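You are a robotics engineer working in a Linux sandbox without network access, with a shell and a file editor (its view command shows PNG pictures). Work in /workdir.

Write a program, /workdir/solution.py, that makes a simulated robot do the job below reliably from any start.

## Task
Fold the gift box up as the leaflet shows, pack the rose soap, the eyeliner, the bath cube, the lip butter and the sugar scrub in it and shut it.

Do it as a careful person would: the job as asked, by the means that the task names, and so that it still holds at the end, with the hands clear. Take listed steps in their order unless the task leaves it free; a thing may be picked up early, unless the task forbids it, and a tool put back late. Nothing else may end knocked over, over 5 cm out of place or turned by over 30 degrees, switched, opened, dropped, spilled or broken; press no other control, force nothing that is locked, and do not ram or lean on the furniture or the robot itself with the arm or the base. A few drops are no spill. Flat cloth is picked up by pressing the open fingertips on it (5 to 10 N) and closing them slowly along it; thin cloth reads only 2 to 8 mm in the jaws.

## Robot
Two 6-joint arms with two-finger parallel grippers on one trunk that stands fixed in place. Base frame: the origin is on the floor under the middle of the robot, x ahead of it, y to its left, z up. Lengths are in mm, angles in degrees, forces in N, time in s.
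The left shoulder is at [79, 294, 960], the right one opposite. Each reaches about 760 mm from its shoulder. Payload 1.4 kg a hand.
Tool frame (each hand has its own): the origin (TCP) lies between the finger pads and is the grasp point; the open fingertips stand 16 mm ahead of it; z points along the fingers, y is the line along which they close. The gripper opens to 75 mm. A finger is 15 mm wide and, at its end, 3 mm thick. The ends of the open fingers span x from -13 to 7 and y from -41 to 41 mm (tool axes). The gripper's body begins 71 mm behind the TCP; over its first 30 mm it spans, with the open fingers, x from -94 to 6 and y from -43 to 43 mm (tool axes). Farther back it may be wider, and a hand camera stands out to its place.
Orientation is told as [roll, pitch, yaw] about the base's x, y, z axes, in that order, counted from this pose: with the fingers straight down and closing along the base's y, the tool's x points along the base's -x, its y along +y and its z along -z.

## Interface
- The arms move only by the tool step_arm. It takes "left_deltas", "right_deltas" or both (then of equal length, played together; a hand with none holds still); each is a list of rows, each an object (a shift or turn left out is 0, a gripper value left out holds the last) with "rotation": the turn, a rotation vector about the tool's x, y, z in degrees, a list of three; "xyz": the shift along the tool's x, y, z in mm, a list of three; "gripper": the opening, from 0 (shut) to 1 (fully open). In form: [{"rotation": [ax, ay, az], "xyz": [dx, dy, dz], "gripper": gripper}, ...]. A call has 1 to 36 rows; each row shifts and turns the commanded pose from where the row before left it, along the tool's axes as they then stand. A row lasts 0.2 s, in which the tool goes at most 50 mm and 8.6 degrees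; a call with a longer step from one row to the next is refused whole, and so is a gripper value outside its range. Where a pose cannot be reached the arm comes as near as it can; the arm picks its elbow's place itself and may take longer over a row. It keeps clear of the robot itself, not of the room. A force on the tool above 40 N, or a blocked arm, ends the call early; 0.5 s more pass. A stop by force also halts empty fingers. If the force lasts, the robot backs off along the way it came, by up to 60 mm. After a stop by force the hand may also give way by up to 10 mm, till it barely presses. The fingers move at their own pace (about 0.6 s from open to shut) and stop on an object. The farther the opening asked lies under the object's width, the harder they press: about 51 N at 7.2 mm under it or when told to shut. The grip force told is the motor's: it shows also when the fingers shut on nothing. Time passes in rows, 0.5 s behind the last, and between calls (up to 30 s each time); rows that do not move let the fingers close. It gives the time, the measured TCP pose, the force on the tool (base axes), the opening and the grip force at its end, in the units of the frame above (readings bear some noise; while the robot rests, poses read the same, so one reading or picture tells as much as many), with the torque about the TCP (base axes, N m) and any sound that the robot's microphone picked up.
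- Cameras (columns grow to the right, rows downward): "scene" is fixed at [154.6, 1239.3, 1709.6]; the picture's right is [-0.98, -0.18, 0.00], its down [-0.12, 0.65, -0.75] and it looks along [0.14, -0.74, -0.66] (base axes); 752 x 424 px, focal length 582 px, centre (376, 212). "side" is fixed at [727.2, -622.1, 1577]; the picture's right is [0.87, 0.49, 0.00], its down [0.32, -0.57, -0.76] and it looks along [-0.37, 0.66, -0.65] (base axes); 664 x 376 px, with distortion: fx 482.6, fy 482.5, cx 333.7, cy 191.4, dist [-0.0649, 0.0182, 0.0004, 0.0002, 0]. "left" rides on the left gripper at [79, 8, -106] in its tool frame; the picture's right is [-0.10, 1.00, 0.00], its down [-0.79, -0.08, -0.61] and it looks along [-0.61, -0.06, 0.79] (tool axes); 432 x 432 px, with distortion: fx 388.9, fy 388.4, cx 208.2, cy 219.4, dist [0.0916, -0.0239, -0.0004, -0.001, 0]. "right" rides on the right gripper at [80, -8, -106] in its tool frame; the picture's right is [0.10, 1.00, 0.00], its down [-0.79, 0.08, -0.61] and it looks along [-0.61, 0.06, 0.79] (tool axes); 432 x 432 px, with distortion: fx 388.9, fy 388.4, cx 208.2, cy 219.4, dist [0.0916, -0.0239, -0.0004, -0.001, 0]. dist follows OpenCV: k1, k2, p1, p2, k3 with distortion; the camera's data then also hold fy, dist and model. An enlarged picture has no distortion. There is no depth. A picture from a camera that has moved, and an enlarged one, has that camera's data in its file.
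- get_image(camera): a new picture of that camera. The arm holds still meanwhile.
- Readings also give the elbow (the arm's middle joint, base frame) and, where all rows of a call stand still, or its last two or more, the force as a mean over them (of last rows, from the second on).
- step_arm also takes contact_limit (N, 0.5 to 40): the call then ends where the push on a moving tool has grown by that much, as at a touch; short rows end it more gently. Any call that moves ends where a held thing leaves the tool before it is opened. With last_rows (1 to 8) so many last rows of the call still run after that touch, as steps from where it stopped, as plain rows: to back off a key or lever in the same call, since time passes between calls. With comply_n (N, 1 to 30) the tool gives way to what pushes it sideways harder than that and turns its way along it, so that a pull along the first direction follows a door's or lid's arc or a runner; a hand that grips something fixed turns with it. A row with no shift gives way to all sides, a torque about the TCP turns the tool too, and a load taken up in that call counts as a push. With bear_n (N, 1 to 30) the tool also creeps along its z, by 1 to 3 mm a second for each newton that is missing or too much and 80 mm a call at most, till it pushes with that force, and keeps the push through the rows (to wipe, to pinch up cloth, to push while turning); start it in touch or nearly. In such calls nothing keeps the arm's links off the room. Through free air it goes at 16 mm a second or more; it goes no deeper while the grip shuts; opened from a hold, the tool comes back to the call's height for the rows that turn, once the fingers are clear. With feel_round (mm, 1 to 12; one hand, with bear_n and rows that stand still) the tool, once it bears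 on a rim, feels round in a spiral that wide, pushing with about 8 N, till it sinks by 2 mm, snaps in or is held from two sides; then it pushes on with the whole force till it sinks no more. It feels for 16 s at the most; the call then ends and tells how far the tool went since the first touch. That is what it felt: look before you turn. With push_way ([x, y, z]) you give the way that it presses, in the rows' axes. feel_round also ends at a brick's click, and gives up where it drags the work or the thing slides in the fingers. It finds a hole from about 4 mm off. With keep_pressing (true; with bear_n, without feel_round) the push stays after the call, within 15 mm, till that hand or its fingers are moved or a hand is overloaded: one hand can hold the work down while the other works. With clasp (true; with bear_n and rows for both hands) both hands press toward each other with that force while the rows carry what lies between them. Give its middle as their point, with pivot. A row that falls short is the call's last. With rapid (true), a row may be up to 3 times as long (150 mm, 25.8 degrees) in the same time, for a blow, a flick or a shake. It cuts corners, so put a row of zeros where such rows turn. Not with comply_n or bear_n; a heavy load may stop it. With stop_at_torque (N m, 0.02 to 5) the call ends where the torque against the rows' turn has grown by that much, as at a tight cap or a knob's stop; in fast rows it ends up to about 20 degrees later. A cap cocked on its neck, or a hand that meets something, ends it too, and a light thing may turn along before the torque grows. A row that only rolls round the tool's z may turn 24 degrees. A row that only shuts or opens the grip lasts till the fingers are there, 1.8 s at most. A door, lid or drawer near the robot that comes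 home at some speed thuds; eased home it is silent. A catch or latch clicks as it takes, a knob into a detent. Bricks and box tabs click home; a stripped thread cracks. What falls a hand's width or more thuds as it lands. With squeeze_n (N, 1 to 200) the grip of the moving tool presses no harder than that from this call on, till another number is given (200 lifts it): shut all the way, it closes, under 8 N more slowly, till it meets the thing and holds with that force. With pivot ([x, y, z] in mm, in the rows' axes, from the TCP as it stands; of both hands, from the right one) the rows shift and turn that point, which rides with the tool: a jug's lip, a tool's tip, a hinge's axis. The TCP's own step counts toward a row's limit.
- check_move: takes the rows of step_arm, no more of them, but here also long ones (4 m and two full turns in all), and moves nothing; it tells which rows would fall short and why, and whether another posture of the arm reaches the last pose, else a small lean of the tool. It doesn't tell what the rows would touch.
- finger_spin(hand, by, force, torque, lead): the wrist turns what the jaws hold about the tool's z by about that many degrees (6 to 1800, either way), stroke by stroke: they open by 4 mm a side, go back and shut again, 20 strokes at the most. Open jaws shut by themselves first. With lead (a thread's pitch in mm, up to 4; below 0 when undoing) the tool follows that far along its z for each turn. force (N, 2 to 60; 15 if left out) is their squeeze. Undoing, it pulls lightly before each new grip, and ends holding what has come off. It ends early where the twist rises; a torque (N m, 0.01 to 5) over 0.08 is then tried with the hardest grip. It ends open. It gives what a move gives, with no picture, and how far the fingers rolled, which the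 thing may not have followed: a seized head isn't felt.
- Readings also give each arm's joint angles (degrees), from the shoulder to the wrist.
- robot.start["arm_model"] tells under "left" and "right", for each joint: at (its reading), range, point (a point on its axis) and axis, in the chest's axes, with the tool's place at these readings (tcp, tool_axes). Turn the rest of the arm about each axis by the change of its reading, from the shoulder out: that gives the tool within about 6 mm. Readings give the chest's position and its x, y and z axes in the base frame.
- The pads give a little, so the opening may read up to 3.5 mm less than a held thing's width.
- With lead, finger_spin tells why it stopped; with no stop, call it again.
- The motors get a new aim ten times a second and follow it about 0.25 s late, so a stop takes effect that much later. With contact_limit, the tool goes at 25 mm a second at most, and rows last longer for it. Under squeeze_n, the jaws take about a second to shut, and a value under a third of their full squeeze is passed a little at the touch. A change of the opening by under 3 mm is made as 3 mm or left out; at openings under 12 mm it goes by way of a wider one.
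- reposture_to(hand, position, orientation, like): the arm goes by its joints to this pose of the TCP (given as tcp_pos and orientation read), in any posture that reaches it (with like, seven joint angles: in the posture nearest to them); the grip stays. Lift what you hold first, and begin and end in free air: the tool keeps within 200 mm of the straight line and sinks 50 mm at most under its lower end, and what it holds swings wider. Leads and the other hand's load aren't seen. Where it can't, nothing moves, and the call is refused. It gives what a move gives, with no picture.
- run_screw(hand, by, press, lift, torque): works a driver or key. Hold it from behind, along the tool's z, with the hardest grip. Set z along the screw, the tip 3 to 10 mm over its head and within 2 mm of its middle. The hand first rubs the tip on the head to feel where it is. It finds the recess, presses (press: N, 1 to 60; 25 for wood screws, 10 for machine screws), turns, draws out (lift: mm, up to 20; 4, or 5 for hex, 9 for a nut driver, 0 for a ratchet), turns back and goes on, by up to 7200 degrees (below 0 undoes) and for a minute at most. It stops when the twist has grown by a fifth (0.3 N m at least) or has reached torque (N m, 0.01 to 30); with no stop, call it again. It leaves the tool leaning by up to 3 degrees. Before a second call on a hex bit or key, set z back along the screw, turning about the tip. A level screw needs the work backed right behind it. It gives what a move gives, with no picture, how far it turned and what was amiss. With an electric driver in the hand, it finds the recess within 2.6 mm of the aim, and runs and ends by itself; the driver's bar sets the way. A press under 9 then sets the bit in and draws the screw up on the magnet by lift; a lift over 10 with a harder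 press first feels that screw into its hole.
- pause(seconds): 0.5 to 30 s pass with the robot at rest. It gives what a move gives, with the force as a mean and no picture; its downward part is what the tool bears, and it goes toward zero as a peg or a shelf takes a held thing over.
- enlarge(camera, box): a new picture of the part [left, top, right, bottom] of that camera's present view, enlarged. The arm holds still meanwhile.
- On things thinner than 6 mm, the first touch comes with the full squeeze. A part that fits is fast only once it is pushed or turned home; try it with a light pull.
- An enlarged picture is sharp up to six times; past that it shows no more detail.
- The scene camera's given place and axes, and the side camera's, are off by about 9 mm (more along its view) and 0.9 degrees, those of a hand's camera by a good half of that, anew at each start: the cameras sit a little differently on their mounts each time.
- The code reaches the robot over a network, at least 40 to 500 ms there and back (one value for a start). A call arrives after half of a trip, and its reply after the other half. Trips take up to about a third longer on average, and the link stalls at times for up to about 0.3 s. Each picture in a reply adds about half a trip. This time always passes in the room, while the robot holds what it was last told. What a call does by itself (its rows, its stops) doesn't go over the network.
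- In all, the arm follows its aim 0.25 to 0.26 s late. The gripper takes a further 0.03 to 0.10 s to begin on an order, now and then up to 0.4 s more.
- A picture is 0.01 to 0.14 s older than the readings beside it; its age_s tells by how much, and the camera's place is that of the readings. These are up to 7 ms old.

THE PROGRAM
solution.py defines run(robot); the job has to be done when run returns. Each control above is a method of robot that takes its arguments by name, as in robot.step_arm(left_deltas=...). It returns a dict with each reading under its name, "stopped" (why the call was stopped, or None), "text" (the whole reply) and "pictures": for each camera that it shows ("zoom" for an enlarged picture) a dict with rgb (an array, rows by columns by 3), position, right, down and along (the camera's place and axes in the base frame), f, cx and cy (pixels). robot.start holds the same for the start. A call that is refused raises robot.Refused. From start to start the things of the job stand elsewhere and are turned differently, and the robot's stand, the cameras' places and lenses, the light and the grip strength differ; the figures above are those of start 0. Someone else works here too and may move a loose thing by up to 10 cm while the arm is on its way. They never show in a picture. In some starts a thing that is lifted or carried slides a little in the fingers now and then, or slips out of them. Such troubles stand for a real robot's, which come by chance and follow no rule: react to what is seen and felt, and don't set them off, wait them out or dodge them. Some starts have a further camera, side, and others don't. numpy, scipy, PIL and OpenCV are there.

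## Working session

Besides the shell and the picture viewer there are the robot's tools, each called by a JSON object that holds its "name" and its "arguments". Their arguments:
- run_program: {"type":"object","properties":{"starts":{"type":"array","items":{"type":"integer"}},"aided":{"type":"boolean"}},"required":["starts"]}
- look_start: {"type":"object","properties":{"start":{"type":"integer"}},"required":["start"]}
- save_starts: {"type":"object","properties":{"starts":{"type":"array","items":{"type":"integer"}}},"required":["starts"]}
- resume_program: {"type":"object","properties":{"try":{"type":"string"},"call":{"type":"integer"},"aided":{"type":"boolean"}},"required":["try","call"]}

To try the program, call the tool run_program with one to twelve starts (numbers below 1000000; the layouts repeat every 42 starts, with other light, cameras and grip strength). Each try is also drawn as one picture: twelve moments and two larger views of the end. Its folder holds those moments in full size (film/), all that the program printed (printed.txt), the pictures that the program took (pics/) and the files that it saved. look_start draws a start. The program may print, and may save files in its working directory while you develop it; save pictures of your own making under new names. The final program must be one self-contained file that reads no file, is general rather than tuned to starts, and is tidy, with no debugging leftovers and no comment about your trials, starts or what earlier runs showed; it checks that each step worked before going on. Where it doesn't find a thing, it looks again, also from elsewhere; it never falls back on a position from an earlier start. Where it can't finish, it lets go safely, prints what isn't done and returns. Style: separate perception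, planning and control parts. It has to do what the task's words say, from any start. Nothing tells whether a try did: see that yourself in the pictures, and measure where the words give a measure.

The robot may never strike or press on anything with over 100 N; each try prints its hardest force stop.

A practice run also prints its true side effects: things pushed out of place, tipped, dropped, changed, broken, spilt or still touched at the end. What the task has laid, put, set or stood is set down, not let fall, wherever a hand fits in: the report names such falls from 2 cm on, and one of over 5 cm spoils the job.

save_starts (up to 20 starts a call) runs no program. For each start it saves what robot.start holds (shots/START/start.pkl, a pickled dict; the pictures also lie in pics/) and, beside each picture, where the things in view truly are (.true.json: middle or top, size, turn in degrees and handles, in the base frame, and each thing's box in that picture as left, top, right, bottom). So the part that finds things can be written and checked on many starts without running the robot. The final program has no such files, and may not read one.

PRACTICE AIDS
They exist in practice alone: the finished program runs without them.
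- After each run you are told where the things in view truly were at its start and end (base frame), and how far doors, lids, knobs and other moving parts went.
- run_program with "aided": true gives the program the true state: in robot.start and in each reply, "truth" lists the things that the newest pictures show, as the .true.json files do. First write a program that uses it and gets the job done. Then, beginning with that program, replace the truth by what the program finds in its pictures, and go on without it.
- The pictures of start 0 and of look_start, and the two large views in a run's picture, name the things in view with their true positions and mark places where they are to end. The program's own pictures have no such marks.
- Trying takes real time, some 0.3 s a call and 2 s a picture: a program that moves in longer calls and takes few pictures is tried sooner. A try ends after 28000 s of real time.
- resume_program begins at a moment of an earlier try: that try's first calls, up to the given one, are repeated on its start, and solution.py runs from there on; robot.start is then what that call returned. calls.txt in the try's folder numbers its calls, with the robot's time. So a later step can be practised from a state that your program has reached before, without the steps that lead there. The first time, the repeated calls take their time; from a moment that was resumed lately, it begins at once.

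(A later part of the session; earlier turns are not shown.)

```bash
cd /workdir; cat src/d_views.py src/e_belief.py
```

```text
# ======================================================================================
# Perception: pictures
# ======================================================================================

FINGER_CORNERS = np.array([[9, -2, 3], [9, 5, 3], [-9, -2, 3], [-9, 5, 3], [9, 29, -62], [-58, -2, -54], [-96, -2, -78],
                           [-96, 24, -78], [9, -2, -80], [9, 30, -80]], float)
FINGERTIP = np.array([7.0, 1.5, 0.0])


def between(values, low, high, soft):
    """1 well inside a range, 0 well outside it."""
    return np.clip(np.minimum(values - low, high - values) / soft + 0.5, 0, 1)


class View:
    """A picture with what the robot's joints and jaws read when it was taken."""

    def __init__(self, name, picture, postures, openings):
        self.name, self.told, self.postures, self.openings = name, Camera.of(picture), postures, openings
        if name in SIGN:
            hand = hand_pose(name, postures[name])
            self.mount = Pose((self.told.position - hand.point) @ hand.axes, hand.axes.T @ self.told.axes)
        self.rgb = cv2.GaussianBlur(picture["rgb"].astype(np.float32), (0, 0), 0.8)
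        self.tone = np.ascontiguousarray(self.rgb[..., 2])
        red, green, blue = np.moveaxis(np.log(cv2.blur(self.rgb, (3, 3)) + 8), -1, 0)
        glare = np.clip((blue - np.log(215)) / np.log(255 / 215), 0, 1) * (red > np.log(245))
        self.card = (between(red + blue - 2 * green, 0.33 - 0.2 * glare, 0.85, 0.1) * between(red - blue, -0.25, 0.45, 0.1)
                     * between(red + blue, 2 * np.log(85), np.inf, 0.5)).astype(np.float32)
        self.free = np.ones_like(self.tone)

    def camera(self, errors):
        """The camera as it truly stands, and the twist (turn, shift) by which each error moves it.

        A camera has six errors of its mount: shift and turn. A hand's camera has its arm's errors before these.
        """
        camera, twists = self.told, []
        if self.name in SIGN:
            model, posture = ArmModel(self.name, errors), self.postures[self.name]
            pose = model.pose(posture)
            camera, twists = camera.placed(pose.at(self.mount.point), pose.axes @ self.mount.axes), model.twists(posture)
        camera = camera.nudged(errors[-6:])
        twists += [[0, 0, 0, *axis] for axis in camera.axes.T]
        twists += [np.radians([*axis, *cross(camera.position, axis)]) for axis in camera.axes.T]
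        return camera, np.array(twists)

    def moved(self, posture):
        """The view that this hand's camera would have in another posture, for planning."""
        view = copy.copy(self)
        view.postures = {**self.postures, self.name: posture}
        return view

    def mask_robot(self, camera, models):
        """Mark the pixels that the robot may cover."""
        self.free[:] = 1
        for side, model in models.items():
            if side == self.name:
                pose = model.pose(self.postures[side])
                for jaw in (-1, 1):
                    corners = (FINGER_CORNERS + Y * self.openings[side] / 2) * [1, jaw, 1] @ pose.axes.T + pose.point
                    outline = cv2.convexHull(camera.project(corners).astype(np.int32))
                    cv2.fillConvexPoly(self.free, outline, 0)
                    cv2.polylines(self.free, [outline], True, 0, 8)
                self.free[-int(0.2 * camera.size[1]):] = 0
                continue
            centres = model.spheres(self.postures[side], self.openings[side])
            for pixel, depth, radius in zip(camera.project(centres), camera.depth(centres), RADII):
                if depth > 40:
                    cv2.circle(self.free, pixel.astype(int), int((radius + 10) * camera.focal[0] / depth), 0, -1)

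    def usable(self, camera, pixels):
        return camera.shows(pixels) & (sample_image(self.free, pixels) > 0.99)

    def contrast(self, pixels, normals, shifts):
        """How well the picture steps from card to dark along the normals, at each shift: 0 to 1."""
        places = pixels[:, None] + shifts[..., None] * normals[:, None]
        bright, dark = (sample_image(self.tone, places + s * normals[:, None]) for s in (-1.2, 1.2))
        card = sample_image(self.card, places - 3.5 * normals[:, None])
        return (bright - dark) / (bright + 20) * np.clip(2 * card, 0, 1)

    def fingertip(self, pixel):
        """The end of a finger that stands dark against the card near a pixel, or None."""
        left, top = np.maximum(np.round(pixel).astype(int) - 28, 0)
        tone, card = (image[top:top + 56, left:left + 56] for image in (self.tone, self.card))
        if card[:4].min() < 0.3 or card[:40, [0, -1]].mean() < 0.9:
            return None
        level = (np.median(tone[:4]) + tone.min()) / 2
        count, labels = cv2.connectedComponents((tone < level).astype(np.uint8))
        rows, columns = np.nonzero(labels)
        if count != 2 or not 6 < rows.min() < 44:
            return None
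        end = rows < rows.min() + 4
        return np.array([left + columns[end].mean(), top + rows.min() - 0.5])


def rim_points(corners, inset, count=14):
    """Pairs of points just inside and just outside a convex outline."""
    inside, outside = [], []
    for a, b in zip(corners, np.roll(corners, -1, 0)):
        along, inward = unit(b - a), corners.mean(0) - a
        inward = unit(inward - along * (inward @ along))
        points = a + np.outer((np.arange(count) + 0.5) / count, b - a)
        inside.append(points + inset * inward)
        outside.append(points - inset * inward)
    return np.vstack(inside), np.vstack(outside)


def outline_scores(view, camera, image, inside, outside, places, cap=1.0):
    """For each place of a rigid thing, how much higher the image is inside its outline than outside: -1 to 1."""
    a, b = (camera.project(put(points, places)) for points in (inside, outside))
    step = np.clip((sample_image(image, a) - sample_image(image, b)) / cap, -1, 1)
    return (step * view.usable(camera, a) * view.usable(camera, b)).mean(1)


def _edge_samples():
    """Rows of panel, point, outward direction and whether the edge is cut, every 5 mm along all edges."""
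    rows = []

    def add(name, line, outward_of, cut):
        for a, b in zip(map(flat, line), map(flat, line[1:])):
            outward = unit(cross(b - a, UP))
            outward *= np.sign(outward @ outward_of(a))
            count = max(1, round(np.linalg.norm(b - a) / 5))
            rows.extend((INDEX[name], a + (b - a) * (i + 0.5) / count, outward, cut) for i in range(count))

    for name, panel in PANELS.items():
        middle = flat(np.mean(panel.outline, 0))
        for line in panel.cut:
            add(name, line, lambda point: point - middle, True)
        if panel.parent:
            add(name, panel.outline[:2], lambda point: -flat(panel.outward), False)
            add(panel.parent, panel.outline[:2], lambda point: flat(panel.outward), False)
    for slot in SLOTS:
        add("base", slot + slot[:1], lambda point: flat(np.mean(slot, 0)) - point, True)
    return [np.array(column) for column in zip(*rows)]


EDGE_PANEL, EDGE_POINT, EDGE_OUTWARD, EDGE_CUT = _edge_samples()
BELOW = np.eye(len(NAMES), dtype=bool)  # BELOW[a, b]: panel b moves with the crease of panel a
for _name in NAMES[1:]:
    BELOW[:, INDEX[_name]] |= BELOW[:, INDEX[PANELS[_name].parent]]


@dataclass
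class Edges:
    """Places where a camera should see a step from card to dark: against the room, or at a cut face."""
    panel: np.ndarray
    points: np.ndarray
    darkward: np.ndarray
    outline: np.ndarray
    cut: np.ndarray

    @classmethod
    def of(cls, box, eye, panels=slice(None)):
        chosen = np.isin(EDGE_PANEL, np.arange(len(NAMES))[panels])
        panel, cut = EDGE_PANEL[chosen], EDGE_CUT[chosen]
        middle = box.carry(panel, EDGE_POINT[chosen])
        outward = np.einsum("nij,nj->ni", box.rotations[panel], EDGE_OUTWARD[chosen])
        sight = unit(eye - middle)
        face = box.rotations[panel, :, 2]
        face = face * np.sign((face * sight).sum(1, keepdims=True))
        facing, cut_seen = (face * sight).sum(1), (outward * sight).sum(1)
        away = unit(outward * facing[:, None] - face * cut_seen[:, None] + 1e-9)
        near, far = middle + face * CARD / 2, middle - face * CARD / 2
        shown = box.crossings(eye, near - 0.5 * away, 1.0).min(0) > -4
        beyond = box.crossings(eye, np.where(cut_seen[:, None] > 0, far, near) + away * (3 - 1.7 * cut[:, None])).min(0)
        backed = np.isfinite(box.crossings(eye, near - 3 * away).min(0))
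        slot = cut & (panel == INDEX["base"])
        strip = cut & (cut_seen > 0.35)
        first = shown & backed & (strip | slot | np.isinf(beyond))
        second = shown & strip & ~slot & np.isfinite(beyond) & (beyond > 0)
        parts = ((panel, panel), (near, far), (away, -away), (np.isinf(beyond), ~strip), (cut, cut))
        return cls(*[np.concatenate([a[first], b[second]]) for a, b in parts])

    def seen(self, view, camera):
        """The edges that lie in the picture, with their pixels and normals there."""
        pixels = camera.project(self.points)
        keep = view.usable(camera, pixels) & (camera.depth(self.points) > 40)
        edges = Edges(*[values[keep] for values in vars(self).values()])
        slopes = np.stack([camera.project(edges.points + axis) - pixels[keep] for axis in np.eye(3)], -1)
        normals = unit(np.einsum("nij,nj->ni", slopes, edges.darkward) + 1e-9)
        return edges, pixels[keep], normals, np.einsum("ni,nij->nj", normals, slopes)


def box_twists(box):
    """The twist by which each of the box's values moves the panels below it."""
    twists = [[0, 0, 0, *X], [0, 0, 0, *Y], np.radians([*UP, *cross(box.centre, UP)])]
    for name in NAMES[1:]:
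        panel = PANELS[name]
        axis = box.rotations[INDEX[name]] @ cross(flat(panel.outward), UP)
        twists.append(np.radians([*axis, *cross(box.on(name, *panel.hinge), axis)]))
    return np.array(twists)


def twist_slopes(points, gradients, twists):
    """Change of measurements with given gradients when their points are moved by each twist."""
    return np.hstack([np.cross(points, gradients), gradients]) @ twists.T


# ======================================================================================
# Perception: one estimate of the box and of the errors of arms and cameras
# ======================================================================================

MOUNT_SPREAD, MOUNT_PLAY = [2.5, 3.5, 5.5, 0.4, 0.4, 0.4], [0.15, 0.15, 0.15, 0.02, 0.02, 0.02]
ARM_SPREAD = [7.0, 5.0, 2.5, 0.45, 0.7, 0.6, 0.8, 0.8, 2.6, 1.3, 2.8] + MOUNT_SPREAD
ARM_PLAY = np.array([0.1, 0.1, 0.1, 0.01, 0.01, 0.1, 0.04, 0.04, 0.1, 0.1, 0.06] + MOUNT_PLAY)
FIXED_SPREAD = [6.0, 6.0, 10.0, 0.7, 0.7, 0.7]
FIXED_PLAY = np.array([0.3, 0.3, 0.5, 0.02, 0.02, 0.02])
BOX_VALUES = 2 + len(NAMES)
_ENDS = np.cumsum([0, BOX_VALUES] + 2 * [len(ARM_SPREAD)] + 2 * [len(FIXED_SPREAD)])
BLOCKS = {name: slice(*_ENDS[i:i + 2]) for i, name in enumerate(("box", "left", "right", "scene", "side"))}
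EDGE_STEP = 0.13


class Belief:
    """Mean and covariance, refined with each picture by fitting the box's edges."""

    def __init__(self):
        spread = [200, 200, 40] + [0.2] * (BOX_VALUES - 3) + 2 * ARM_SPREAD + 2 * FIXED_SPREAD
        self.mean, self.covariance = np.zeros(len(spread)), np.diag(np.square(spread))

    @property
    def box(self):
        return Box(self.mean[:BOX_VALUES])

    def spread(self, name):
        return np.sqrt(self.covariance[Box.slot(name), Box.slot(name)])

    def model(self, side):
        return ArmModel(side, self.mean[BLOCKS[side]])

    def camera(self, view):
        return view.camera(self.mean[BLOCKS[view.name]])[0]

    def mask(self, view):
        view.mask_robot(self.camera(view), {side: self.model(side) for side in SIGN})

    def loosen(self, slots, spreads):
        self.covariance[slots, slots] += np.square(spreads)

    def expect_place(self, place, shift, yaw):
        self.mean[:3] = place
        self.loosen([0, 1, 2], [shift, shift, yaw])

    def expect_angle(self, name, angle, spread):
        slot = Box.slot(name)
        self.mean[slot] = angle
        self.covariance[slot], self.covariance[:, slot] = 0, 0
        self.loosen(slot, spread)

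    def find_blank(self, view):
        """Search the whole table for the flat blank; tells how well it was found."""
        self.mask(view)
        camera = self.camera(view)
        rim = Edges.of(Box.blank(0, 0, 0), UP * 1e5)
        points, outward = rim.points[rim.outline][::4], rim.darkward[rim.outline][::4]
        place, score = np.array([430.0, 200, 0]), 0
        for inset, reach, step in ((22, (240, 360, 180), (30, 30, 9)), (8, (32, 32, 9), (8, 8, 3))):
            places = grid(place, reach, step)
            scores = outline_scores(view, camera, view.card, points - inset * outward, points + inset * outward, places)
            place, score = places[scores.argmax()], scores.max()
        self.mean[:3] = place
        return score

    def update(self, view, reach=0.0):
        """Fit a picture; gives the share of the expected edges that it shows. A poor fit changes nothing.

        The box is first searched for, as far as the doubt about it goes and `reach` beyond.
        """
        self.mask(view)
        block, play = BLOCKS[view.name], ARM_PLAY if view.name in SIGN else FIXED_PLAY
        size = len(self.mean)
        prior = np.concatenate([self.mean, 0 * play])
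        weights = np.diag(np.concatenate([np.zeros(size), play**-2]))
        weights[:size, :size] = np.linalg.inv(self.covariance)
        state = prior.copy()
        state[:3] = self._search_place(view, reach)
        share = 0.0
        for radius in (12, 8, 5, None, 5, 3.5, 3, 3):
            camera, twists = view.camera(state[block] + state[size:])
            if radius is None:
                state[:BOX_VALUES] = self._search_angles(view, camera, Box(state[:BOX_VALUES])).values
                continue
            box = Box(state[:BOX_VALUES])
            panels = self._known_panels() if share == 0 else slice(None)
            edges, pixels, normals, gradients = Edges.of(box, camera.position, panels).seen(view, camera)
            if len(pixels) < 15:
                return 0.0
            offsets, found = self._nearest_steps(view, pixels, normals, radius)
            slopes = np.zeros((len(offsets), len(state)))
            slopes[:, :BOX_VALUES] = twist_slopes(edges.points, gradients, box_twists(box))
            slopes[:, 3:BOX_VALUES] *= BELOW[1:, edges.panel].T
            slopes[:, block] = slopes[:, size:] = -twist_slopes(edges.points, gradients, twists)
            noise = np.hypot(max(radius / 5, 0.6), np.linalg.norm(gradients, axis=1) * np.where(edges.cut, 0.25, 0.8))
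            tips = self._fingertip_terms(view, camera, twists, state)
            step = np.zeros_like(state)
            for _ in range(5):
                misfit = (offsets - slopes @ step) / noise
                trust = found / (1 + (misfit / 1.5)**2)**2 / noise**2 / 5
                information = weights + slopes.T @ (slopes * trust[:, None]) + tips[0]
                step = np.linalg.solve(information, slopes.T @ (trust * offsets) + tips[1] + weights @ (prior - state))
            state += step
            if radius <= 5:
                share = np.mean(found & (np.abs(misfit) < 2.5)) + 1e-6
        if share > 0.45:
            self.mean, self.covariance = state[:size], np.linalg.inv(information)[:size, :size]
        return share

    def promise(self, view):
        """How much a view would tell: the gain in information, and the number of edge samples on each panel."""
        block, box = BLOCKS[view.name], self.box
        camera, twists = view.camera(self.mean[block])
        edges, _, _, gradients = Edges.of(box, camera.position).seen(view, camera)
        moving = twist_slopes(edges.points, gradients, box_twists(box))
        moving[:, 3:] *= BELOW[1:, edges.panel].T
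        slopes = np.hstack([moving, -twist_slopes(edges.points, gradients, twists)]) / 2
        slots = np.r_[BLOCKS["box"], block]
        play = np.diag(np.r_[np.zeros(BOX_VALUES), ARM_PLAY if view.name in SIGN else FIXED_PLAY]**2)
        gain = np.linalg.slogdet(np.eye(len(slots)) + slopes.T @ slopes @ (self.covariance[np.ix_(slots, slots)] + play))[1]
        gain -= np.linalg.slogdet(np.eye(len(slots)) + slopes.T @ slopes @ play)[1]
        return gain / 2, np.bincount(edges.panel, minlength=len(NAMES))

    def _known_panels(self):
        doubtful = np.array([False] + [self.spread(name) > 6 for name in NAMES[1:]])
        return ~BELOW[doubtful].any(0)

    @staticmethod
    def _nearest_steps(view, pixels, normals, radius):
        shifts = np.arange(-radius - 1, radius + 1.1, 0.5)
        contrast = view.contrast(pixels, normals, shifts[None])
        best = np.clip((contrast * np.exp(-0.5 * (shifts / radius)**2)).argmax(1), 1, len(shifts) - 2)
        before, peak, after = (contrast[np.arange(len(best)), best + k] for k in (-1, 0, 1))
        fine = np.clip(0.5 * (before - after) / np.minimum(before - 2 * peak + after, -1e-6), -1, 1)
        return shifts[best] + 0.5 * fine + 0.2, peak > EDGE_STEP

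    def _fingertip_terms(self, view, camera, twists, state):
        """What the fingertips in a hand's own picture tell about its camera's mount."""
        information, pull = np.zeros((len(state), len(state))), np.zeros(len(state))
        if view.name in SIGN and view.openings[view.name] > JAWS - 3:
            block = BLOCKS[view.name]
            pose = ArmModel(view.name, state[block] + state[len(self.mean):]).pose(view.postures[view.name])
            for jaw in (-1, 1):
                tip = pose.at((FINGERTIP + Y * view.openings[view.name] / 2) * [1, jaw, 1])
                pixel = camera.project(tip)
                found = view.fingertip(pixel)
                if found is not None:
                    slopes = np.zeros((2, len(state)))
                    gradients = (camera.project(tip + np.eye(3)) - pixel).T
                    slopes[:, block.stop - 6:block.stop] = -twist_slopes(tip, gradients, twists[-6:])
                    trust = 0.2 / (1 + np.sum((found - pixel)**2) / 100)
                    information += trust * slopes.T @ slopes
                    pull += trust * slopes.T @ (found - pixel)
        return information, pull

    def _search_place(self, view, reach):
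        camera, twists = view.camera(self.mean[BLOCKS[view.name]])
        box = self.box
        edges, _, _, gradients = Edges.of(box, camera.position, self._known_panels()).seen(view, camera)
        if edges.outline.sum() < 15:
            return box.place
        slopes = np.zeros((len(gradients), len(self.mean)))
        slopes[:, :3] = twist_slopes(edges.points, gradients, box_twists(box)[:3])
        slopes[:, BLOCKS[view.name]] = -twist_slopes(edges.points, gradients, twists)
        doubt = np.sqrt(((slopes @ self.covariance) * slopes).sum(1)) / np.linalg.norm(gradients, axis=1)
        reach = min(reach + 2.5 * np.percentile(doubt, 80), 130)
        edges = Edges.of(box, camera.position, self._known_panels())
        chosen = np.flatnonzero(edges.outline)[::2]
        points, darkward = box.local(edges.points[chosen]) + UP * TABLE_Z, edges.darkward[chosen] @ box.axes
        place = box.place
        while reach > 3:
            step = max(reach / 6, 2)
            places = grid(place, (reach, reach, min(reach / 3.5, 25)), (step, step, step / 2.5))
            inset = 0.5 * step + 1.5
            scores = outline_scores(view, camera, view.card, points - inset * darkward, points + inset * darkward, places)
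            place = places[(scores * (1 - 0.1 * np.linalg.norm((places - place)[:, :2], axis=1) / reach)).argmax()]
            reach = 1.5 * step if step > 2 else 0
        return place

    def _search_angles(self, view, camera, box):
        return box


def find_leaflet(view, camera):
    """Place of the leaflet's lower edge, and how well it was found."""
    image = np.log(view.rgb.min(2) + 20)
    place, score = np.array([700.0, 200, 0]), 0
    for inset, reach, step in ((25, (225, 400, 45), (25, 25, 7.5)), (10, (32, 32, 9), (8, 8, 3)), (5, (9, 9, 3), (3, 3, 1))):
        places = grid(place, reach, step)
        scores = outline_scores(view, camera, image, *rim_points(LEAFLET, inset), places, 0.35)
        place, score = places[scores.argmax()], scores.max()
    return place, score
```

```bash
cd /workdir; cat src/g_paths.py src/h_folds.py
```

```text
# ======================================================================================
# Planning: free space
# ======================================================================================

NO_FORCE = np.zeros(3)
JOINT_COST = np.array([1.0, 1.0, 0.9, 0.6, 0.5, 0.3])
PARKED = np.array([-65.0, -5.0, 100.0, 70.0, 90.0, 0.0])


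@dataclass(frozen=True, eq=False)
class Step:
    """A point on a hand's way: its true pose, its opening, and the force that a point of it presses with."""
    pose: Pose
    opening: float
    force: np.ndarray = field(default_factory=NO_FORCE.copy)
    contact: np.ndarray = field(default_factory=NO_FORCE.copy)

    def shifted(self, shift):
        return replace(self, pose=self.pose.shifted(shift))

    def pressing(self, force):
        return replace(self, force=force)

    def toward(self, other, share):
        return Step(self.pose.toward(other.pose, share), *[(1 - share) * getattr(self, name) + share * getattr(other, name)
                                                           for name in ("opening", "force", "contact")])

    def line(self, other, count):
        return [self.toward(other, (i + 1) / count) for i in range(count)]


def finger_lead(axes, toward, depth):
    """How far the shut fingers, at a depth behind their end, stand ahead of that end in a direction."""
    way = toward @ axes
    return depth * (0.84 * max(-way[0], 0) + 0.16 * abs(way[1]) - way[2])


def fingertip_at(point, axes, toward, force=0.0):
    """The step at which the shut fingers, pushing toward a direction, touch a point."""
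    contact = np.clip(30 * toward @ axes, [-7, -2.5, 0], [7, 2.5, 0])
    return Step(Pose.placing(contact, point, axes), 0.0, force * toward, contact)


def between_arms(centres, others):
    """Distance of spheres' centres to the spheres of the other arm, beyond a margin."""
    return (spatial.distance.cdist(centres.reshape(-1, 3), others) - RADII).min(1).reshape(centres.shape[:-1]) - 22


@dataclass(frozen=True, eq=False)
class World:
    """What the arms have to keep clear of."""
    box: Box
    leaflet: np.ndarray
    gifts: list
    models: dict
    postures: dict
    openings: dict
    doubts: dict

    def with_arm(self, side, posture, opening):
        return replace(self, postures={**self.postures, side: posture}, openings={**self.openings, side: opening})

    def without(self, gift):
        return replace(self, gifts=[other for other in self.gifts if other is not gift])

    def clearance(self, side, postures, opening, work=None, load=0.0):
        """The least room around an arm in each posture, beyond the margins.

        `work` names the panels that a working hand may touch; its fingers may touch the table, too.
        `load` is how far a held thing stands out of the fingers.
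        """
        postures, free = np.atleast_2d(postures), work is None
        centres = self.models[side].spheres(postures, opening)
        radii = RADII + load * FINGERS + self.doubts[side]
        panels = np.full(centres.shape[:2], 100.0)
        low = centres[..., 2] - radii < self.box.corners()[:, 2].max() + 60
        panels[low] = self.box.distances(centres[low])[~np.isin(NAMES, work or ())].min(0, initial=100)
        room = [panels - (10 if free else 2), centres[..., 2] - TABLE_Z - (10 if free else np.where(FINGERS, -np.inf, 5)),
                beyond_leaflet(centres, self.leaflet) - 20, np.where(UPPER_ARM, np.inf, beyond_trunk(centres) - 5)]
        room += [gift.distance(centres) - (10 if free else 3) for gift in self.gifts]
        if self.postures[OTHER[side]] is not None:
            other = self.models[OTHER[side]].spheres(self.postures[OTHER[side]], self.openings[OTHER[side]])
            room.append(between_arms(centres, other))
        own = np.linalg.norm(centres[:, HAND, None] - centres[:, None, UPPER_ARM], axis=-1) - RADII[HAND, None] - RADII[UPPER_ARM]
        return np.min([(np.min(room, 0) - radii).min(1), own.min((1, 2)) - 15, 2 * (joint_room(postures) - 3)], 0)

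    def room(self, side, steps, work=None):
        """The least room on a hand's way; negative if it can't be gone."""
        model, openings, postures = self.models[side], [step.opening for step in steps], []
        for step in steps:
            postures.append(model.posture(step.pose))
            if joint_room(postures[-1]) < 3:
                return 2 * (joint_room(postures[-1]) - 3)
        aims = np.array([posture + model.give(posture, step.force, step.contact) for posture, step in zip(postures, steps)])
        trunk = beyond_trunk(arm_spheres(side, aims, openings)[:, ~UPPER_ARM]) - RADII[~UPPER_ARM]
        return min(self.clearance(side, postures, openings, work).min(), trunk.min() - 10, 2 * joint_room(aims).min() - 2)

    def spheres(self, side, steps):
        model = self.models[side]
        return model.spheres(np.array([model.posture(step.pose) for step in steps]), [step.opening for step in steps])

    def effort(self, side, step):
        """How far an arm has to turn its joints to get to a step."""
        return np.abs((self.models[side].posture(step.pose) - self.postures[side]) * JOINT_COST).max()

    def stiffness(self, side, step):
        return self.models[side].stiffness(self.models[side].posture(step.pose))

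    def route(self, side, goal, opening, load=0.0):
        """Postures that lead an arm to a goal through free space, or None."""
        start, random = self.postures[side], np.random.default_rng(0)
        ends = np.array([start, goal])
        tight = np.minimum(self.clearance(side, ends, opening, load=load) - 1, 0)

        def free_part(a, b):
            way = np.linspace(a, b, int(np.abs((b - a) * JOINT_COST).max() / 2) + 2)[1:]
            allowed = np.minimum((tight + 0.5 * np.abs((way[:, None] - ends) * JOINT_COST).max(-1)).min(1), 0)
            blocked = np.flatnonzero(self.clearance(side, way, opening, load=load) < allowed)
            return (way[max(blocked[0] - 2, 0)] if blocked[0] > 1 else None, False) if len(blocked) else (b, True)

        def extend(tree, target):
            branch = min(tree, key=lambda path: np.linalg.norm((path[-1] - target) * JOINT_COST))
            end, whole = free_part(branch[-1], target)
            if end is not None:
                tree.append(branch + [end])
            return end is not None, whole

        trees = [[start]], [[goal]]
        path = [start, goal] if free_part(start, goal)[1] else None
        for attempt in range(400):
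            if path:
                break
            grown, met = trees[attempt % 2], trees[1 - attempt % 2]
            target = grown[0][0] + random.normal([0, -12, -6, 8, 0, 0], 6 + attempt / 6)
            if extend(grown, np.clip(target, JOINT_LOW + 4, JOINT_HIGH - 4))[0] and extend(met, grown[-1][-1])[1]:
                path = trees[0][-1] + trees[1][-1][-2::-1]
        while path and (skips := [i for i in range(1, len(path) - 1) if free_part(path[i - 1], path[i + 1])[1]]):
            del path[skips[0]]
        return path and path[1:]


def lookouts(world, side, targets, count=60):
    """Free postures from which a hand's camera sees one of some points."""
    random, postures = np.random.default_rng(1), []
    for _ in range(12 * count):
        axes = turn([*random.uniform(-45, 45, 2), 0]) @ hand_axes(heading(random.uniform(0, 360)))
        sight = axes @ LENS_ALONG[side]
        eye = targets[random.integers(len(targets))] - sight * random.uniform(190, 330)
        posture = world.models[side].posture(Pose.placing(LENS[side], eye, axes))
        if sight[2] < -0.55 and joint_room(posture) > 8:
            postures.append(posture)
    postures = np.reshape(postures, (-1, 6))
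    return postures[world.clearance(side, postures, JAWS) > 5][:count] if len(postures) else postures


# ======================================================================================
# Planning: folding with one hand
# ======================================================================================
# A crease keeps about two thirds of what it is bent beyond 15 degrees, so each flap is bent well past upright.

HOLD = 21.0
HOVER = 72.0


def rest_angle(peak):
    return max(0.65 * (peak - 15), 0.0)


@dataclass(frozen=True)
class Flap:
    """A flap that one hand can fold: the panel it hangs on, its creases, and spots on its crease and edge."""
    parent: str
    creases: tuple
    hinge: tuple
    edge: tuple
    spots: tuple
    peak: float

    def section(self, box, spot=0.0):
        """Point on the crease, outward direction, length and angle of the flap at a spot along it."""
        outward = flat(PANELS[self.creases[0]].outward)
        along = spot * np.abs(cross(outward, UP))[:2]
        hinge, edge = box.on(self.parent, *(self.hinge + along)), box.on(self.creases[-1], *(self.edge + along))
        outward, chord = box.axes @ outward, edge - hinge
        return hinge + UP * CARD / 2, outward, np.linalg.norm(chord), np.degrees(np.arctan2(chord[2], chord @ outward))

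    def angle(self, box):
        return self.section(box)[3]


FLAPS = {"inner": Flap("front", ("top", "inner"), (0, -139.5), (0, -197.4), (0, -12, 12), 150),
         "tuck": Flap("lid", ("tuck",), (0, 302.4), (0, 347.3), (0, -25, 25), 172)}
for _name, _sign in (("right", 1), ("left", -1)):
    FLAPS[_name + " side"] = Flap("base", (_name + " side",), (81.5 * _sign, 0), (134.6 * _sign, 0), (0, -40, 40), 148)
    FLAPS[_name + " wing"] = Flap("lid", (_name + " wing",), (76.8 * _sign, 237), (122.2 * _sign, 237), (0, -25, 25), 170)


@dataclass(frozen=True, eq=False)
class Stroke:
    """One hand bends a flap: the inner finger holds the card down, the outer one carries the flap's edge up.

    The hand tilts, as far as `top`, about the inner fingertip, which stands `inside` the crease.
    """
    side: str
    flap: Flap
    hinge: np.ndarray
    outward: np.ndarray
    length: float
    angle: float
    top: float
    lean: float
    flip: int

    def at(self, tilt, width, load=0.0):
        contact = np.array([7 * np.sign(self.lean), -self.flip * (width / 2 + 2.5), 0])
        anchor = self.hinge - self.outward * (self.inside + 2.5)
        return Step(Pose.placing(contact, anchor, hand_axes(self.outward, tilt, self.lean, self.flip)), width, -load * UP, contact)

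    @property
    def hover(self):
        return self.start.shifted(UP * HOVER)

    def press(self):
        return self.start.pressing(-7 * UP).line(self.start.pressing(-self.load * UP), 2)

    def release(self):
        opened = self.at(self.last_tilt, JAWS)
        return (self.steps()[-1].line(opened.pressing(-7 * UP), 4) + [opened]
                + opened.line(self.at(self.last_tilt / 2, JAWS).shifted(UP * HOVER / 2), 4) + [replace(self.hover, opening=JAWS)])

    def key_steps(self):
        return [self.at(self.top + 4, self.start.opening, self.load), self.start.pressing(-self.load * UP), self.at(self.top, JAWS), self.hover]


class Pry(Stroke):
    """The stroke for a flap that lies low: its edge is squeezed toward the crease and sticks to the outer pad."""
    inside, load, squeeze, best_top = 2.0, HOLD, 14.0, 50

    @property
    def span(self):
        return self.inside + self.length * cosd(self.angle)

    @property
    def first_tilt(self):
        """The tilt at which the inner fingertip is on the card and the outer one on the table."""
        return -np.degrees(CARD / (self.span + 7))

    @property
    def last_tilt(self):
        return self.top

    @property
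    def start(self):
        return self.at(self.first_tilt, self.span + 7)

    @property
    def peak(self):
        return self.angle + self.top

    def steps(self):
        gripped = self.at(self.first_tilt, self.span, HOLD)
        seated = replace(gripped, contact=gripped.contact * [1, -1, 1])
        way = [self.start.pressing(-HOLD * UP), gripped]
        if self.angle < 4:
            way += gripped.line(seated, 2) + seated.line(gripped, 2)
        way += [self.at(tilt, self.span - 2, HOLD) for tilt in (0, 4, 8, 13, *np.linspace(18, self.top, int(self.top / 7)))]
        return [replace(step, opening=self.span - 18) for step in way]


class Sweep(Stroke):
    """The stroke for a flap that stands half up: the outer finger sweeps it over toward the inner one."""

    @property
    def squeeze(self):
        return 17.0 if self.flap.peak > 100 else 6.0

    @property
    def load(self):
        return HOLD if self.inside < 36 else 14.0

    @property
    def best_top(self):
        return 25 if self.flap.peak < 100 else 45 if self.inside < 36 else 35

    @property
    def inside(self):
        return min(JAWS - 7 - self.length * cosd(self.angle), self.length + 4, 52)

    @property
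    def last_tilt(self):
        return self.bends()[-1][0]

    @property
    def start(self):
        return self.at(0, JAWS)

    @property
    def peak(self):
        return self.flap.peak if self.inside * sind(self.top) > 16 else min(self.flap.peak, 92 + self.top)

    def width(self, tilt, angle):
        """The jaws' width at which the outer finger holds the flap at an angle."""
        if angle - tilt <= 90:
            return self.inside * cosd(tilt) + self.length * cosd(angle - tilt) + 1.5 * sind(angle - tilt) - 3 * sind(tilt)
        return (self.inside * sind(angle) + 1.5) / sind(angle - tilt)

    def bends(self):
        """Tilt of the hand and angle of the flap along the stroke; at first the flap's edge sticks to the pad."""
        tilts = np.linspace(0, self.top, int(self.top / 4) + 2)
        carried = tilts + np.degrees(np.arcsin(np.minimum(sind(self.angle) + self.inside * sind(tilts) / self.length, 0.8)))
        way = [(tilt, max(angle, self.angle)) for tilt, angle in zip(tilts, carried) if angle < self.peak]
        radius = 0.72 * self.length
        for angle in np.linspace(way[-1][1], self.peak, int((self.peak - way[-1][1]) / 5) + 2)[1:]:
            tilt = np.degrees(np.arctan2(radius * sind(angle), self.inside + radius * cosd(angle)))
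            way.append((min(self.top, tilt) if angle > 130 else self.top, angle))
        return way

    def steps(self):
        way = []
        for tilt, angle in self.bends():
            over = np.clip((angle - 100) / 40, 0, 1)
            step = self.at(tilt, self.width(tilt, angle), self.load + over * (HOLD + 2 - self.load))
            way.append(replace(step, opening=max(step.opening - 8 - 8 * over, 0)))
        return self.start.pressing(-self.load * UP).line(way[0], 3) + way[1:]


def plan_stroke(world, flap, side="left"):
    """The stroke that bends a flap well, in a posture in which the arm is not too stiff to dose its push; or None."""
    best, best_score = None, -np.inf
    kind = Pry if flap.angle(world.box) < 30 else Sweep
    for lean, spot, flip in itertools.product((0, 15, -15, 30), flap.spots, (1, -1)):
        stroke = kind(side, flap, *flap.section(world.box, spot), 0, lean, flip)
        if joint_room(world.models[side].posture(stroke.start.pose)) < 3:
            continue
        cost = (0.4 * abs(lean) + 0.04 * abs(spot) + 0.04 * world.effort(side, stroke.hover)
                + (12 if kind is Pry else 6) * max(world.stiffness(side, stroke.start) - 1.8, 0))
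        for top in range(stroke.best_top, 20, -5):
            if top - cost + 3 <= best_score:
                break
            stroke = replace(stroke, top=top)
            room = world.room(side, stroke.key_steps(), (flap.parent, *flap.creases))
            if room > 0 and top - cost + 0.3 * min(room, 10) > best_score:
                best, best_score = stroke, top - cost + 0.3 * min(room, 10)
    return best
```

```bash
cd /workdir; cat src/i_pairs.py src/k_hands.py src/m_job.py
```

```text
# ======================================================================================
# Planning: folding with two hands
# ======================================================================================

@dataclass(frozen=True, eq=False)
class Move:
    """What one hand does: it comes from `hover` to the first of its steps; `work` names the panels it may touch."""
    side: str
    hover: Step
    steps: list
    work: tuple
    cost: float
    boxes: list = None

    def key_steps(self):
        return self.steps[:-1:max(len(self.steps) // 8, 1)] + [self.steps[-1], self.hover]

    def room(self, world):
        if not self.boxes:
            return world.room(self.side, self.key_steps(), self.work)
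        lying = [name for name in NAMES if world.box.corners([name])[:, 2].max() < FLOOR_Z + 2]
        return min(replace(world, box=self.boxes[i]).room(self.side, [self.steps[i], self.steps[i].shifted(UP * HOVER)], lying)
                   for i in (0, len(self.boxes) // 2, -1))


def feasible(world, moves, count):
    """The cheapest moves that an arm can make if the other one is out of the way, with their cost and spheres."""
    found = []
    for move in sorted(moves, key=lambda move: move.cost):
        room = move.room(world.with_arm(OTHER[move.side], None, 0))
        if room > 0:
            cost = move.cost + 0.05 * world.effort(move.side, move.hover) - 0.5 * min(room, 12)
            found.append((cost, move, world.spheres(move.side, move.key_steps())))
            if len(found) == count:
                break
    return found


def plan_pair(world, holds, moves):
    """The best pair of a hold for one hand and a move for the other, or None."""
    best, best_cost, pairs = None, np.inf, []
    for side in SIGN:
        if found := feasible(world, [move for move in moves if move.side == side], 30):
            pairs += itertools.product(feasible(world, [hold for hold in holds if hold.side != side], 200), found)
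    for (hold_cost, hold, holding), (move_cost, move, moving) in sorted(pairs, key=lambda pair: pair[0][0] + pair[1][0]):
        if hold_cost + move_cost - 10 >= best_cost:
            break
        room = (between_arms(moving, holding[0]) - RADII).min()
        if room > 0 and hold_cost + move_cost - 0.5 * min(room, 20) < best_cost:
            best, best_cost = (hold, move), hold_cost + move_cost - 0.5 * min(room, 20)
    return best


def holds_on(box, side, spots, force):
    """Ways to press panels that lie on the table down with the shut fingers; a spot is panel, u, v and cost."""
    holds = []
    for (name, u, v, cost), yaw, lean in itertools.product(spots, range(0, 360, 30), (0, 15, -15, 28, -28)):
        step = fingertip_at(box.at(u, v, CARD), hand_axes(heading(yaw), 0, lean), -UP, force)
        hover = step.pressing(NO_FORCE).shifted(UP * HOVER)
        holds.append(Move(side, hover, [step], (name, "front", "top"), cost + 0.5 * abs(lean)))
    return holds


def ear_pushes(box, side, ear, peak):
    """Ways to push an ear round with the shut fingers.

    At first the fingertips lead and push low, or else the side wall would tip in and jam the ear on the card below.
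    """
    signs = np.sign(PANELS[ear].hinge)
    angles = np.linspace(box[ear] - 24, peak, int((peak - box[ear]) / 12) + 4)
    bent = [box.bent({ear: angle}) for angle in angles]
    touches = [(b.on(ear, *signs * [81.5 + 12, 83.2 + 44], -CARD / 2), b.rotations[INDEX[ear], :, 2]) for b in bent]
    touches = [(flat(point, max(point[2], TABLE_Z + 11)), toward) for point, toward in touches]
    outward, inward = signs[0] * box.axes[:, 0], -signs[1] * box.axes[:, 1]
    moves = []
    for yaw, lean, slant in itertools.product(range(-120, 121, 20), (0, 12, -12, 24), (0, 8, 16, -10)):
        upright = hand_axes(turn(UP * yaw) @ cross(inward, UP), 0, lean)
        slanted = [turn(cross(UP, outward) * slant * np.clip((100 - angle) / 70, 0, 1)) @ upright for angle in angles]
        early = max(finger_lead(axes, unit(flat(toward)), 38) for axes, (_, toward) in zip(slanted[1:5], touches[1:]))
        leads = [max(finger_lead(axes, toward, 38), 0) for axes, (_, toward) in zip(slanted, touches)]
        if max(leads) < 26:
            steps = [fingertip_at(point - toward * lead, axes, toward, 0.01 * max(angle, 0))
                     for (point, toward), lead, axes, angle in zip(touches, leads, slanted, angles)]
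            cost = 0.2 * abs(lean) + 0.1 * abs(slant) + 0.4 * max(leads[5:], default=0) + max(early + 2, 0)
            moves.append(Move(side, steps[0].shifted(UP * 60), steps, (ear,), cost))
    return moves


def front_rolls(box, side):
    """Ways to raise the front wall and roll the inner wall over the ears.

    The shut fingers lift the flap and push the wall upright. They back off and open; the outer one then backs
    the wall while the inner one carries the inner wall over and down, till the jaws squeeze both. It pushes near
    the edge, or else the front wall would be pulled past upright and lever the ears in.
    """
    outward = -box.axes[:, 1]
    _, reach, height = box.local(box.on("inner", 0, -197.4, -CARD / 2))
    low = max(height / 2 - 2, 4)
    lifting = [(reach - 10, low, 45, 0), (reach + 8, low, 45, 0), (-168, 28, 48, 1), (-130, 35, 50, 2),
               (-108, 34, 45, 3), (-89, 38, 40, 4), (-136, 36, 50, 0), (-185, 30, 55, 0)]
    keys = [(np.array([v, up]), tilt, 0, force) for v, up, tilt, force in lifting if box["front"] < 35]
    for front, top, inner, force in ((35, 0, 15, 0), (48, 3, 19, 0), (66, 6, 23, 1), (80, 12, 30, 2), (86, 22, 38, 2),
                                     (86, 39, 51, 2), (87, 55, 65, 2), (88, 70, 78, 1), (90, 85, 88, 0)):
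        bent = box.bent({"front": front, "top": top, "inner": inner})
        tip, wall = (box.local(bent.on(name, 0, v, -CARD / 2))[1:] for name, v in (("inner", -187), ("front", -130)))
        wall[1] = min(wall[1], tip[1])
        tilt, width = bearing(tip - wall), np.linalg.norm(tip - wall)
        if tilt > 55:
            wall, tilt, width = tip - 60 * heading(55)[:2], 55, 60
        keys.append((wall, tilt, width, force))
    moves = []
    for u, lean, flip in itertools.product((0, -12, 12), (0, 15, -15, 30, -30), (1, -1)):
        steps = []
        for wall, tilt, width, force in keys:
            contact = Y * flip * width / 2
            pose = Pose.placing(contact, box.at(u, *wall), hand_axes(outward, -tilt, lean, flip))
            steps.append(Step(pose, width, -force * outward, contact))
        moves.append(Move(side, steps[0].shifted(UP * 45), steps + [replace(steps[-1], opening=0)],
                          ("front", "top", "inner", "left front ear", "right front ear"), 0.2 * abs(u) + 0.4 * abs(lean)))
    return moves


def drags(box, side, place):
    """Ways to slide the box to a place with the open fingertips."""
    count = int(max(np.linalg.norm((place - box.place)[:2]) / 12, abs(place[2] - box.place[2]) / 3)) + 2
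    boxes = [box.moved(between) for between in np.linspace(box.place, place, count)]
    spots = [(u, v) for u in (0, -40, 40) for v in (0, -40, 40)]
    if box["back"] < 5 and box["lid"] < 5:
        spots += [(0, 110), (0, 190), (-35, 190)]
    if box["left side"] < 5 and box["front"] < 5:
        spots += [(-90, 0), (-90, 40), (-90, -40), (0, -100), (-35, -100)]
    moves = []
    for (u, v), yaw, lean in itertools.product(spots, range(0, 360, 30), (0, 15, -15, 30)):
        contact = np.array([7.0 * np.sign(lean), 0, 0])
        poses = [Pose.placing(contact, b.at(u, v, CARD), b.axes @ hand_axes(heading(yaw), 0, lean)) for b in boxes]
        pull = (poses[-1].point - poses[0].point) / max(np.linalg.norm(poses[-1].point - poses[0].point), 15)
        steps = [Step(pose, JAWS, 12 * (0.4 * pull - UP), contact) for pose in poses]
        moves.append(Move(side, Step(poses[0], JAWS).shifted(UP * HOVER), steps, ("base",), 0.05 * np.hypot(u, v - 40) + 0.4 * abs(lean), boxes))
    return moves


# ======================================================================================
# Control: arms and cameras
# ======================================================================================

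class Trouble(Exception):
    """A step could not be done."""


class Hands:
    """Drives the arms to true poses, and takes pictures."""

    def __init__(self, robot, belief):
        self.robot, self.belief, self.reading = robot, belief, dict(robot.start)
        self.aims = {side: self.posture(side) for side in SIGN}
        self.trims = {side: np.zeros(6) for side in SIGN}
        self.jaws = {side: self.width(side) for side in SIGN}
        self.progress = 0
        self.samples = {name: self._view(name, picture) for name, picture in robot.start["pictures"].items()}

    def posture(self, side):
        return np.delete(np.array(self.reading[side + "_joint angles"], float), 2)

    def width(self, side):
        return self.reading[side + "_width"]

    def strain(self, side):
        """The torques with which the joints press on something."""
        return (self.aims[side] - self.trims[side] - self.posture(side)) / MOTOR_GIVE

    def pose(self, side):
        return self.belief.model(side).pose(self.posture(side) - GEAR_GIVE * self.strain(side))

    def step(self, side):
        return Step(self.pose(side), self.jaws[side])

    def picture(self, name, box=None):
        reply = self._call("enlarge", camera=name, box=box) if box else self._call("get_image", camera=name)
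        return self._view(name, reply["pictures"]["zoom" if box else name])

    def wait(self, seconds):
        for done in range(0, seconds, 30):
            self._call("pause", seconds=min(seconds - done, 30))

    def travel(self, side, path, opening):
        """Go through free air by way of some postures."""
        self.trims[side] = np.zeros(6)
        last = path[-1] + ((path[-2] if len(path) > 1 else self.aims[side]) - path[-1]) * 0.03
        if not self._play({side: [(posture, opening) for posture in path[:-1] + [last, path[-1]]]}):
            raise Trouble(f"the {side} arm was stopped on its way")
        self.anchor(side)

    def anchor(self, side):
        """After a stop the robot may aim elsewhere than it is thought to; a free hand shows where."""
        for _ in range(2):
            goal = self.aims[side]
            shift, angle = hand_pose(side, goal).gap(hand_pose(side, self.posture(side)))
            if shift > 6 or angle > 2:
                self.aims[side] = self.posture(side)
                self._play({side: [(goal, self.jaws[side])]})

    def follow(self, ways, **options):
        """Take one hand or both through steps, each in a row or more; tells whether they went all the way."""
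        return self._play({side: [(self._aim(side, step), step.opening) for step in steps]
                           for side, steps in ways.items()}, **options)

    def insist(self, ways, **options):
        """Like follow, but it goes on where the robot stops because the card has slid in the jaws."""
        while not self.follow(ways, **options):
            if "left the tool" not in str(self.reading["stopped"]):
                return False
            ways = {side: steps[min(self.progress, len(steps) - 1):] for side, steps in ways.items()}
        return True

    def move(self, side, step, pace=30.0, **options):
        """Go straight to a step, by `pace` mm a row."""
        start = self.step(side)
        shift, angle = start.pose.gap(step.pose)
        return self.follow({side: start.line(step, int(max(shift / pace, angle / 7)) + 1)}, **options)

    def settle(self, side, step, tolerance=1.0):
        """Work off what the joints' friction leaves between a free hand and its goal."""
        model = self.belief.model(side)
        goal = model.posture(step.pose, exact=True)
        for _ in range(4):
            shift, angle = model.pose(self.posture(side)).gap(step.pose)
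            if shift < tolerance and angle < 0.6 * tolerance:
                break
            trim = self.trims[side] + goal - self.posture(side)
            self.trims[side] = trim / max(np.abs(trim).max() / 3, 1)
            self.follow({side: [step]})

    def touch(self, side, step):
        """Come down till the hand's contact point lightly touches; tells how much higher than the step it does."""
        above = step.shifted(9 * UP)
        self.move(side, above)
        self.settle(side, above)
        depth = 0.5 + 5 / self.belief.model(side).stiffness(self.posture(side))
        way = above.line(step.shifted(-depth * UP), 4)
        for _ in range(4):
            self.follow({side: way})
            height = self.pose(side).at(step.contact)[2] - step.pose.at(step.contact)[2]
            if self.reading[side + "_wrist_force"][2] > 4:
                break
            way = [way[-1].shifted(-2 * UP)]
        return height

    def _aim(self, side, step):
        model = self.belief.model(side)
        posture = model.posture(step.pose, exact=True)
        return posture + model.give(posture, step.force, step.contact) + self.trims[side]

    def _play(self, ways, **options):
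        rows, ends = {side: [] for side in ways}, []
        aims, jaws = dict(self.aims), dict(self.jaws)
        for goals in zip(*ways.values()):
            goals = dict(zip(ways, goals))
            for count in itertools.count(1):
                parts = {side: self._rows(side, aims[side], goal[0], count) for side, goal in goals.items()}
                if all(np.linalg.norm(row["xyz"]) < 48 and np.linalg.norm(row["rotation"]) < 8.4
                       for part in parts.values() for row in part):
                    break
            for side, (aim, opening) in goals.items():
                if abs(opening - ways[side][-1][1]) < 3:
                    opening = ways[side][-1][1]
                if abs(opening - jaws[side]) >= 3 or (opening != jaws[side] and opening in (0, JAWS)):
                    parts[side][0]["gripper"], jaws[side] = float(np.clip(opening / JAWS, 0, 1)), opening
                rows[side] += parts[side]
                aims[side] = aim
            ends.append(len(rows[side]))
        for first in range(0, ends[-1], 36):
            reply = self._call("step_arm", **{side + "_deltas": rows[side][first:first + 36] for side in rows}, **options)
            if reply["stopped"] or "out of reach" in reply["text"]:
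                for side in ways:
                    self.aims[side], self.trims[side], self.jaws[side] = self.posture(side), np.zeros(6), self.width(side)
                row = re.search(r"in row (\d+)", str(reply["stopped"]))
                self.progress = np.searchsorted(ends, first + int(row[1]) if row else ends[-1])
                return False
        self.aims, self.jaws = aims, jaws
        return True

    @staticmethod
    def _rows(side, start, goal, count):
        if np.array_equal(start, goal):
            return [{"xyz": [0.0] * 3, "rotation": [0.0] * 3} for _ in range(count)]
        poses = [hand_pose(side, posture).backed(TIP_AHEAD) for posture in np.linspace(start, goal, count + 1)]
        return [{"xyz": ((b.point - a.point) @ a.axes).tolist(), "rotation": turn_vector(a.axes.T @ b.axes).tolist()}
                for a, b in zip(poses, poses[1:])]

    def _call(self, tool, **arguments):
        reply = getattr(self.robot, tool)(**arguments)
        self.reading.update(reply)
        return reply

    def _view(self, name, picture):
        return View(name, picture, {side: self.posture(side) for side in SIGN}, {side: self.width(side) for side in SIGN})


# ======================================================================================
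# Control: the job
# ======================================================================================

class Worker:
    """Keeps the picture of the table up to date, and brings the hands to where they work."""

    def __init__(self, robot):
        self.belief = Belief()
        self.hands = Hands(robot, self.belief)
        self.gifts, self.leaflet, self.calibrated = all_gifts(), None, set()

    @property
    def box(self):
        return self.belief.box

    @property
    def world(self):
        return World(self.box, self.leaflet, [gift for gift in self.gifts if gift.place is not None],
                     {side: self.belief.model(side) for side in SIGN}, {side: self.hands.posture(side) for side in SIGN},
                     dict(self.hands.jaws), {side: 0 if side in self.calibrated else 20 for side in SIGN})

    def travel(self, side, posture, opening):
        path = self.world.route(side, posture, max(opening, self.hands.jaws[side]))
        if path is None:
            raise Trouble(f"the {side} arm finds no free way")
        self.hands.travel(side, path, opening)

    def go(self, side, step):
        self.travel(side, self.belief.model(side).posture(step.pose, exact=True), step.opening)

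    def park(self, side):
        self.travel(side, PARKED, self.hands.jaws[side])

    def look(self, name, reach=0.0):
        return self.belief.update(self.hands.picture(name), reach)

    def calibrate(self, side, count=5):
        """Look at the box from the postures that tell most about the arm's errors."""
        for _ in range(count):
            postures = lookouts(self.world, side, self.box.corners())
            gains = [self.belief.promise(self.hands.samples[side].moved(posture))[0]
                     - 0.02 * np.abs((posture - self.hands.posture(side)) * JOINT_COST).max() for posture in postures]
            self.travel(side, postures[np.argmax(gains)], JAWS)
            self.look(side)
        self.calibrated.add(side)


class Folder(Worker):
    """Folds the box."""

    def stroke(self, stroke, seconds=0):
        """Make a stroke, and stay at its peak for some seconds so that the crease sets."""
        side, hands = stroke.side, self.hands
        stroke = replace(stroke, hinge=stroke.hinge + UP * hands.touch(side, stroke.start))
        if hands.insist({side: stroke.press() + stroke.steps()}, squeeze_n=stroke.squeeze):
            hands.wait(seconds)
            hands.insist({side: stroke.release()}, squeeze_n=200)
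        else:
            here = hands.step(side)
            opened = replace(here, opening=JAWS).shifted(UP * (JAWS - here.opening) / 2 * abs(here.pose.axes[2, 1]) + 5 * UP)
            hands.insist({side: here.line(opened, 5) + opened.line(replace(stroke.hover, opening=JAWS), 6)}, squeeze_n=200)

    def hold(self, hold):
        side, step = hold.side, hold.steps[0]
        self.go(side, hold.hover)
        free = step.pressing(NO_FORCE)
        rise = UP * self.hands.touch(side, free)
        self.hands.follow({side: free.shifted(rise).line(step.shifted(rise), 4)[1:]})

    def drag(self, move):
        side, hands = move.side, self.hands
        self.go(side, move.hover)
        rise = UP * hands.touch(side, move.steps[0].pressing(NO_FORCE))
        steps = [step.shifted(rise) for step in move.steps]
        hands.follow({side: [steps[0].pressing(steps[0].force * UP)] * 2 + steps})
        self.let_go(side)
        self.belief.expect_place(move.boxes[-1].place, 20, 6)

    def let_go(self, side):
        step = self.hands.step(side)
        self.hands.follow({side: [step, step] + step.line(step.shifted(UP * HOVER), 3)})

    def begin(self, move):
        self.go(move.side, move.hover)
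        self.hands.settle(move.side, move.hover, 2.0)
        self.hands.move(move.side, move.steps[0])
```

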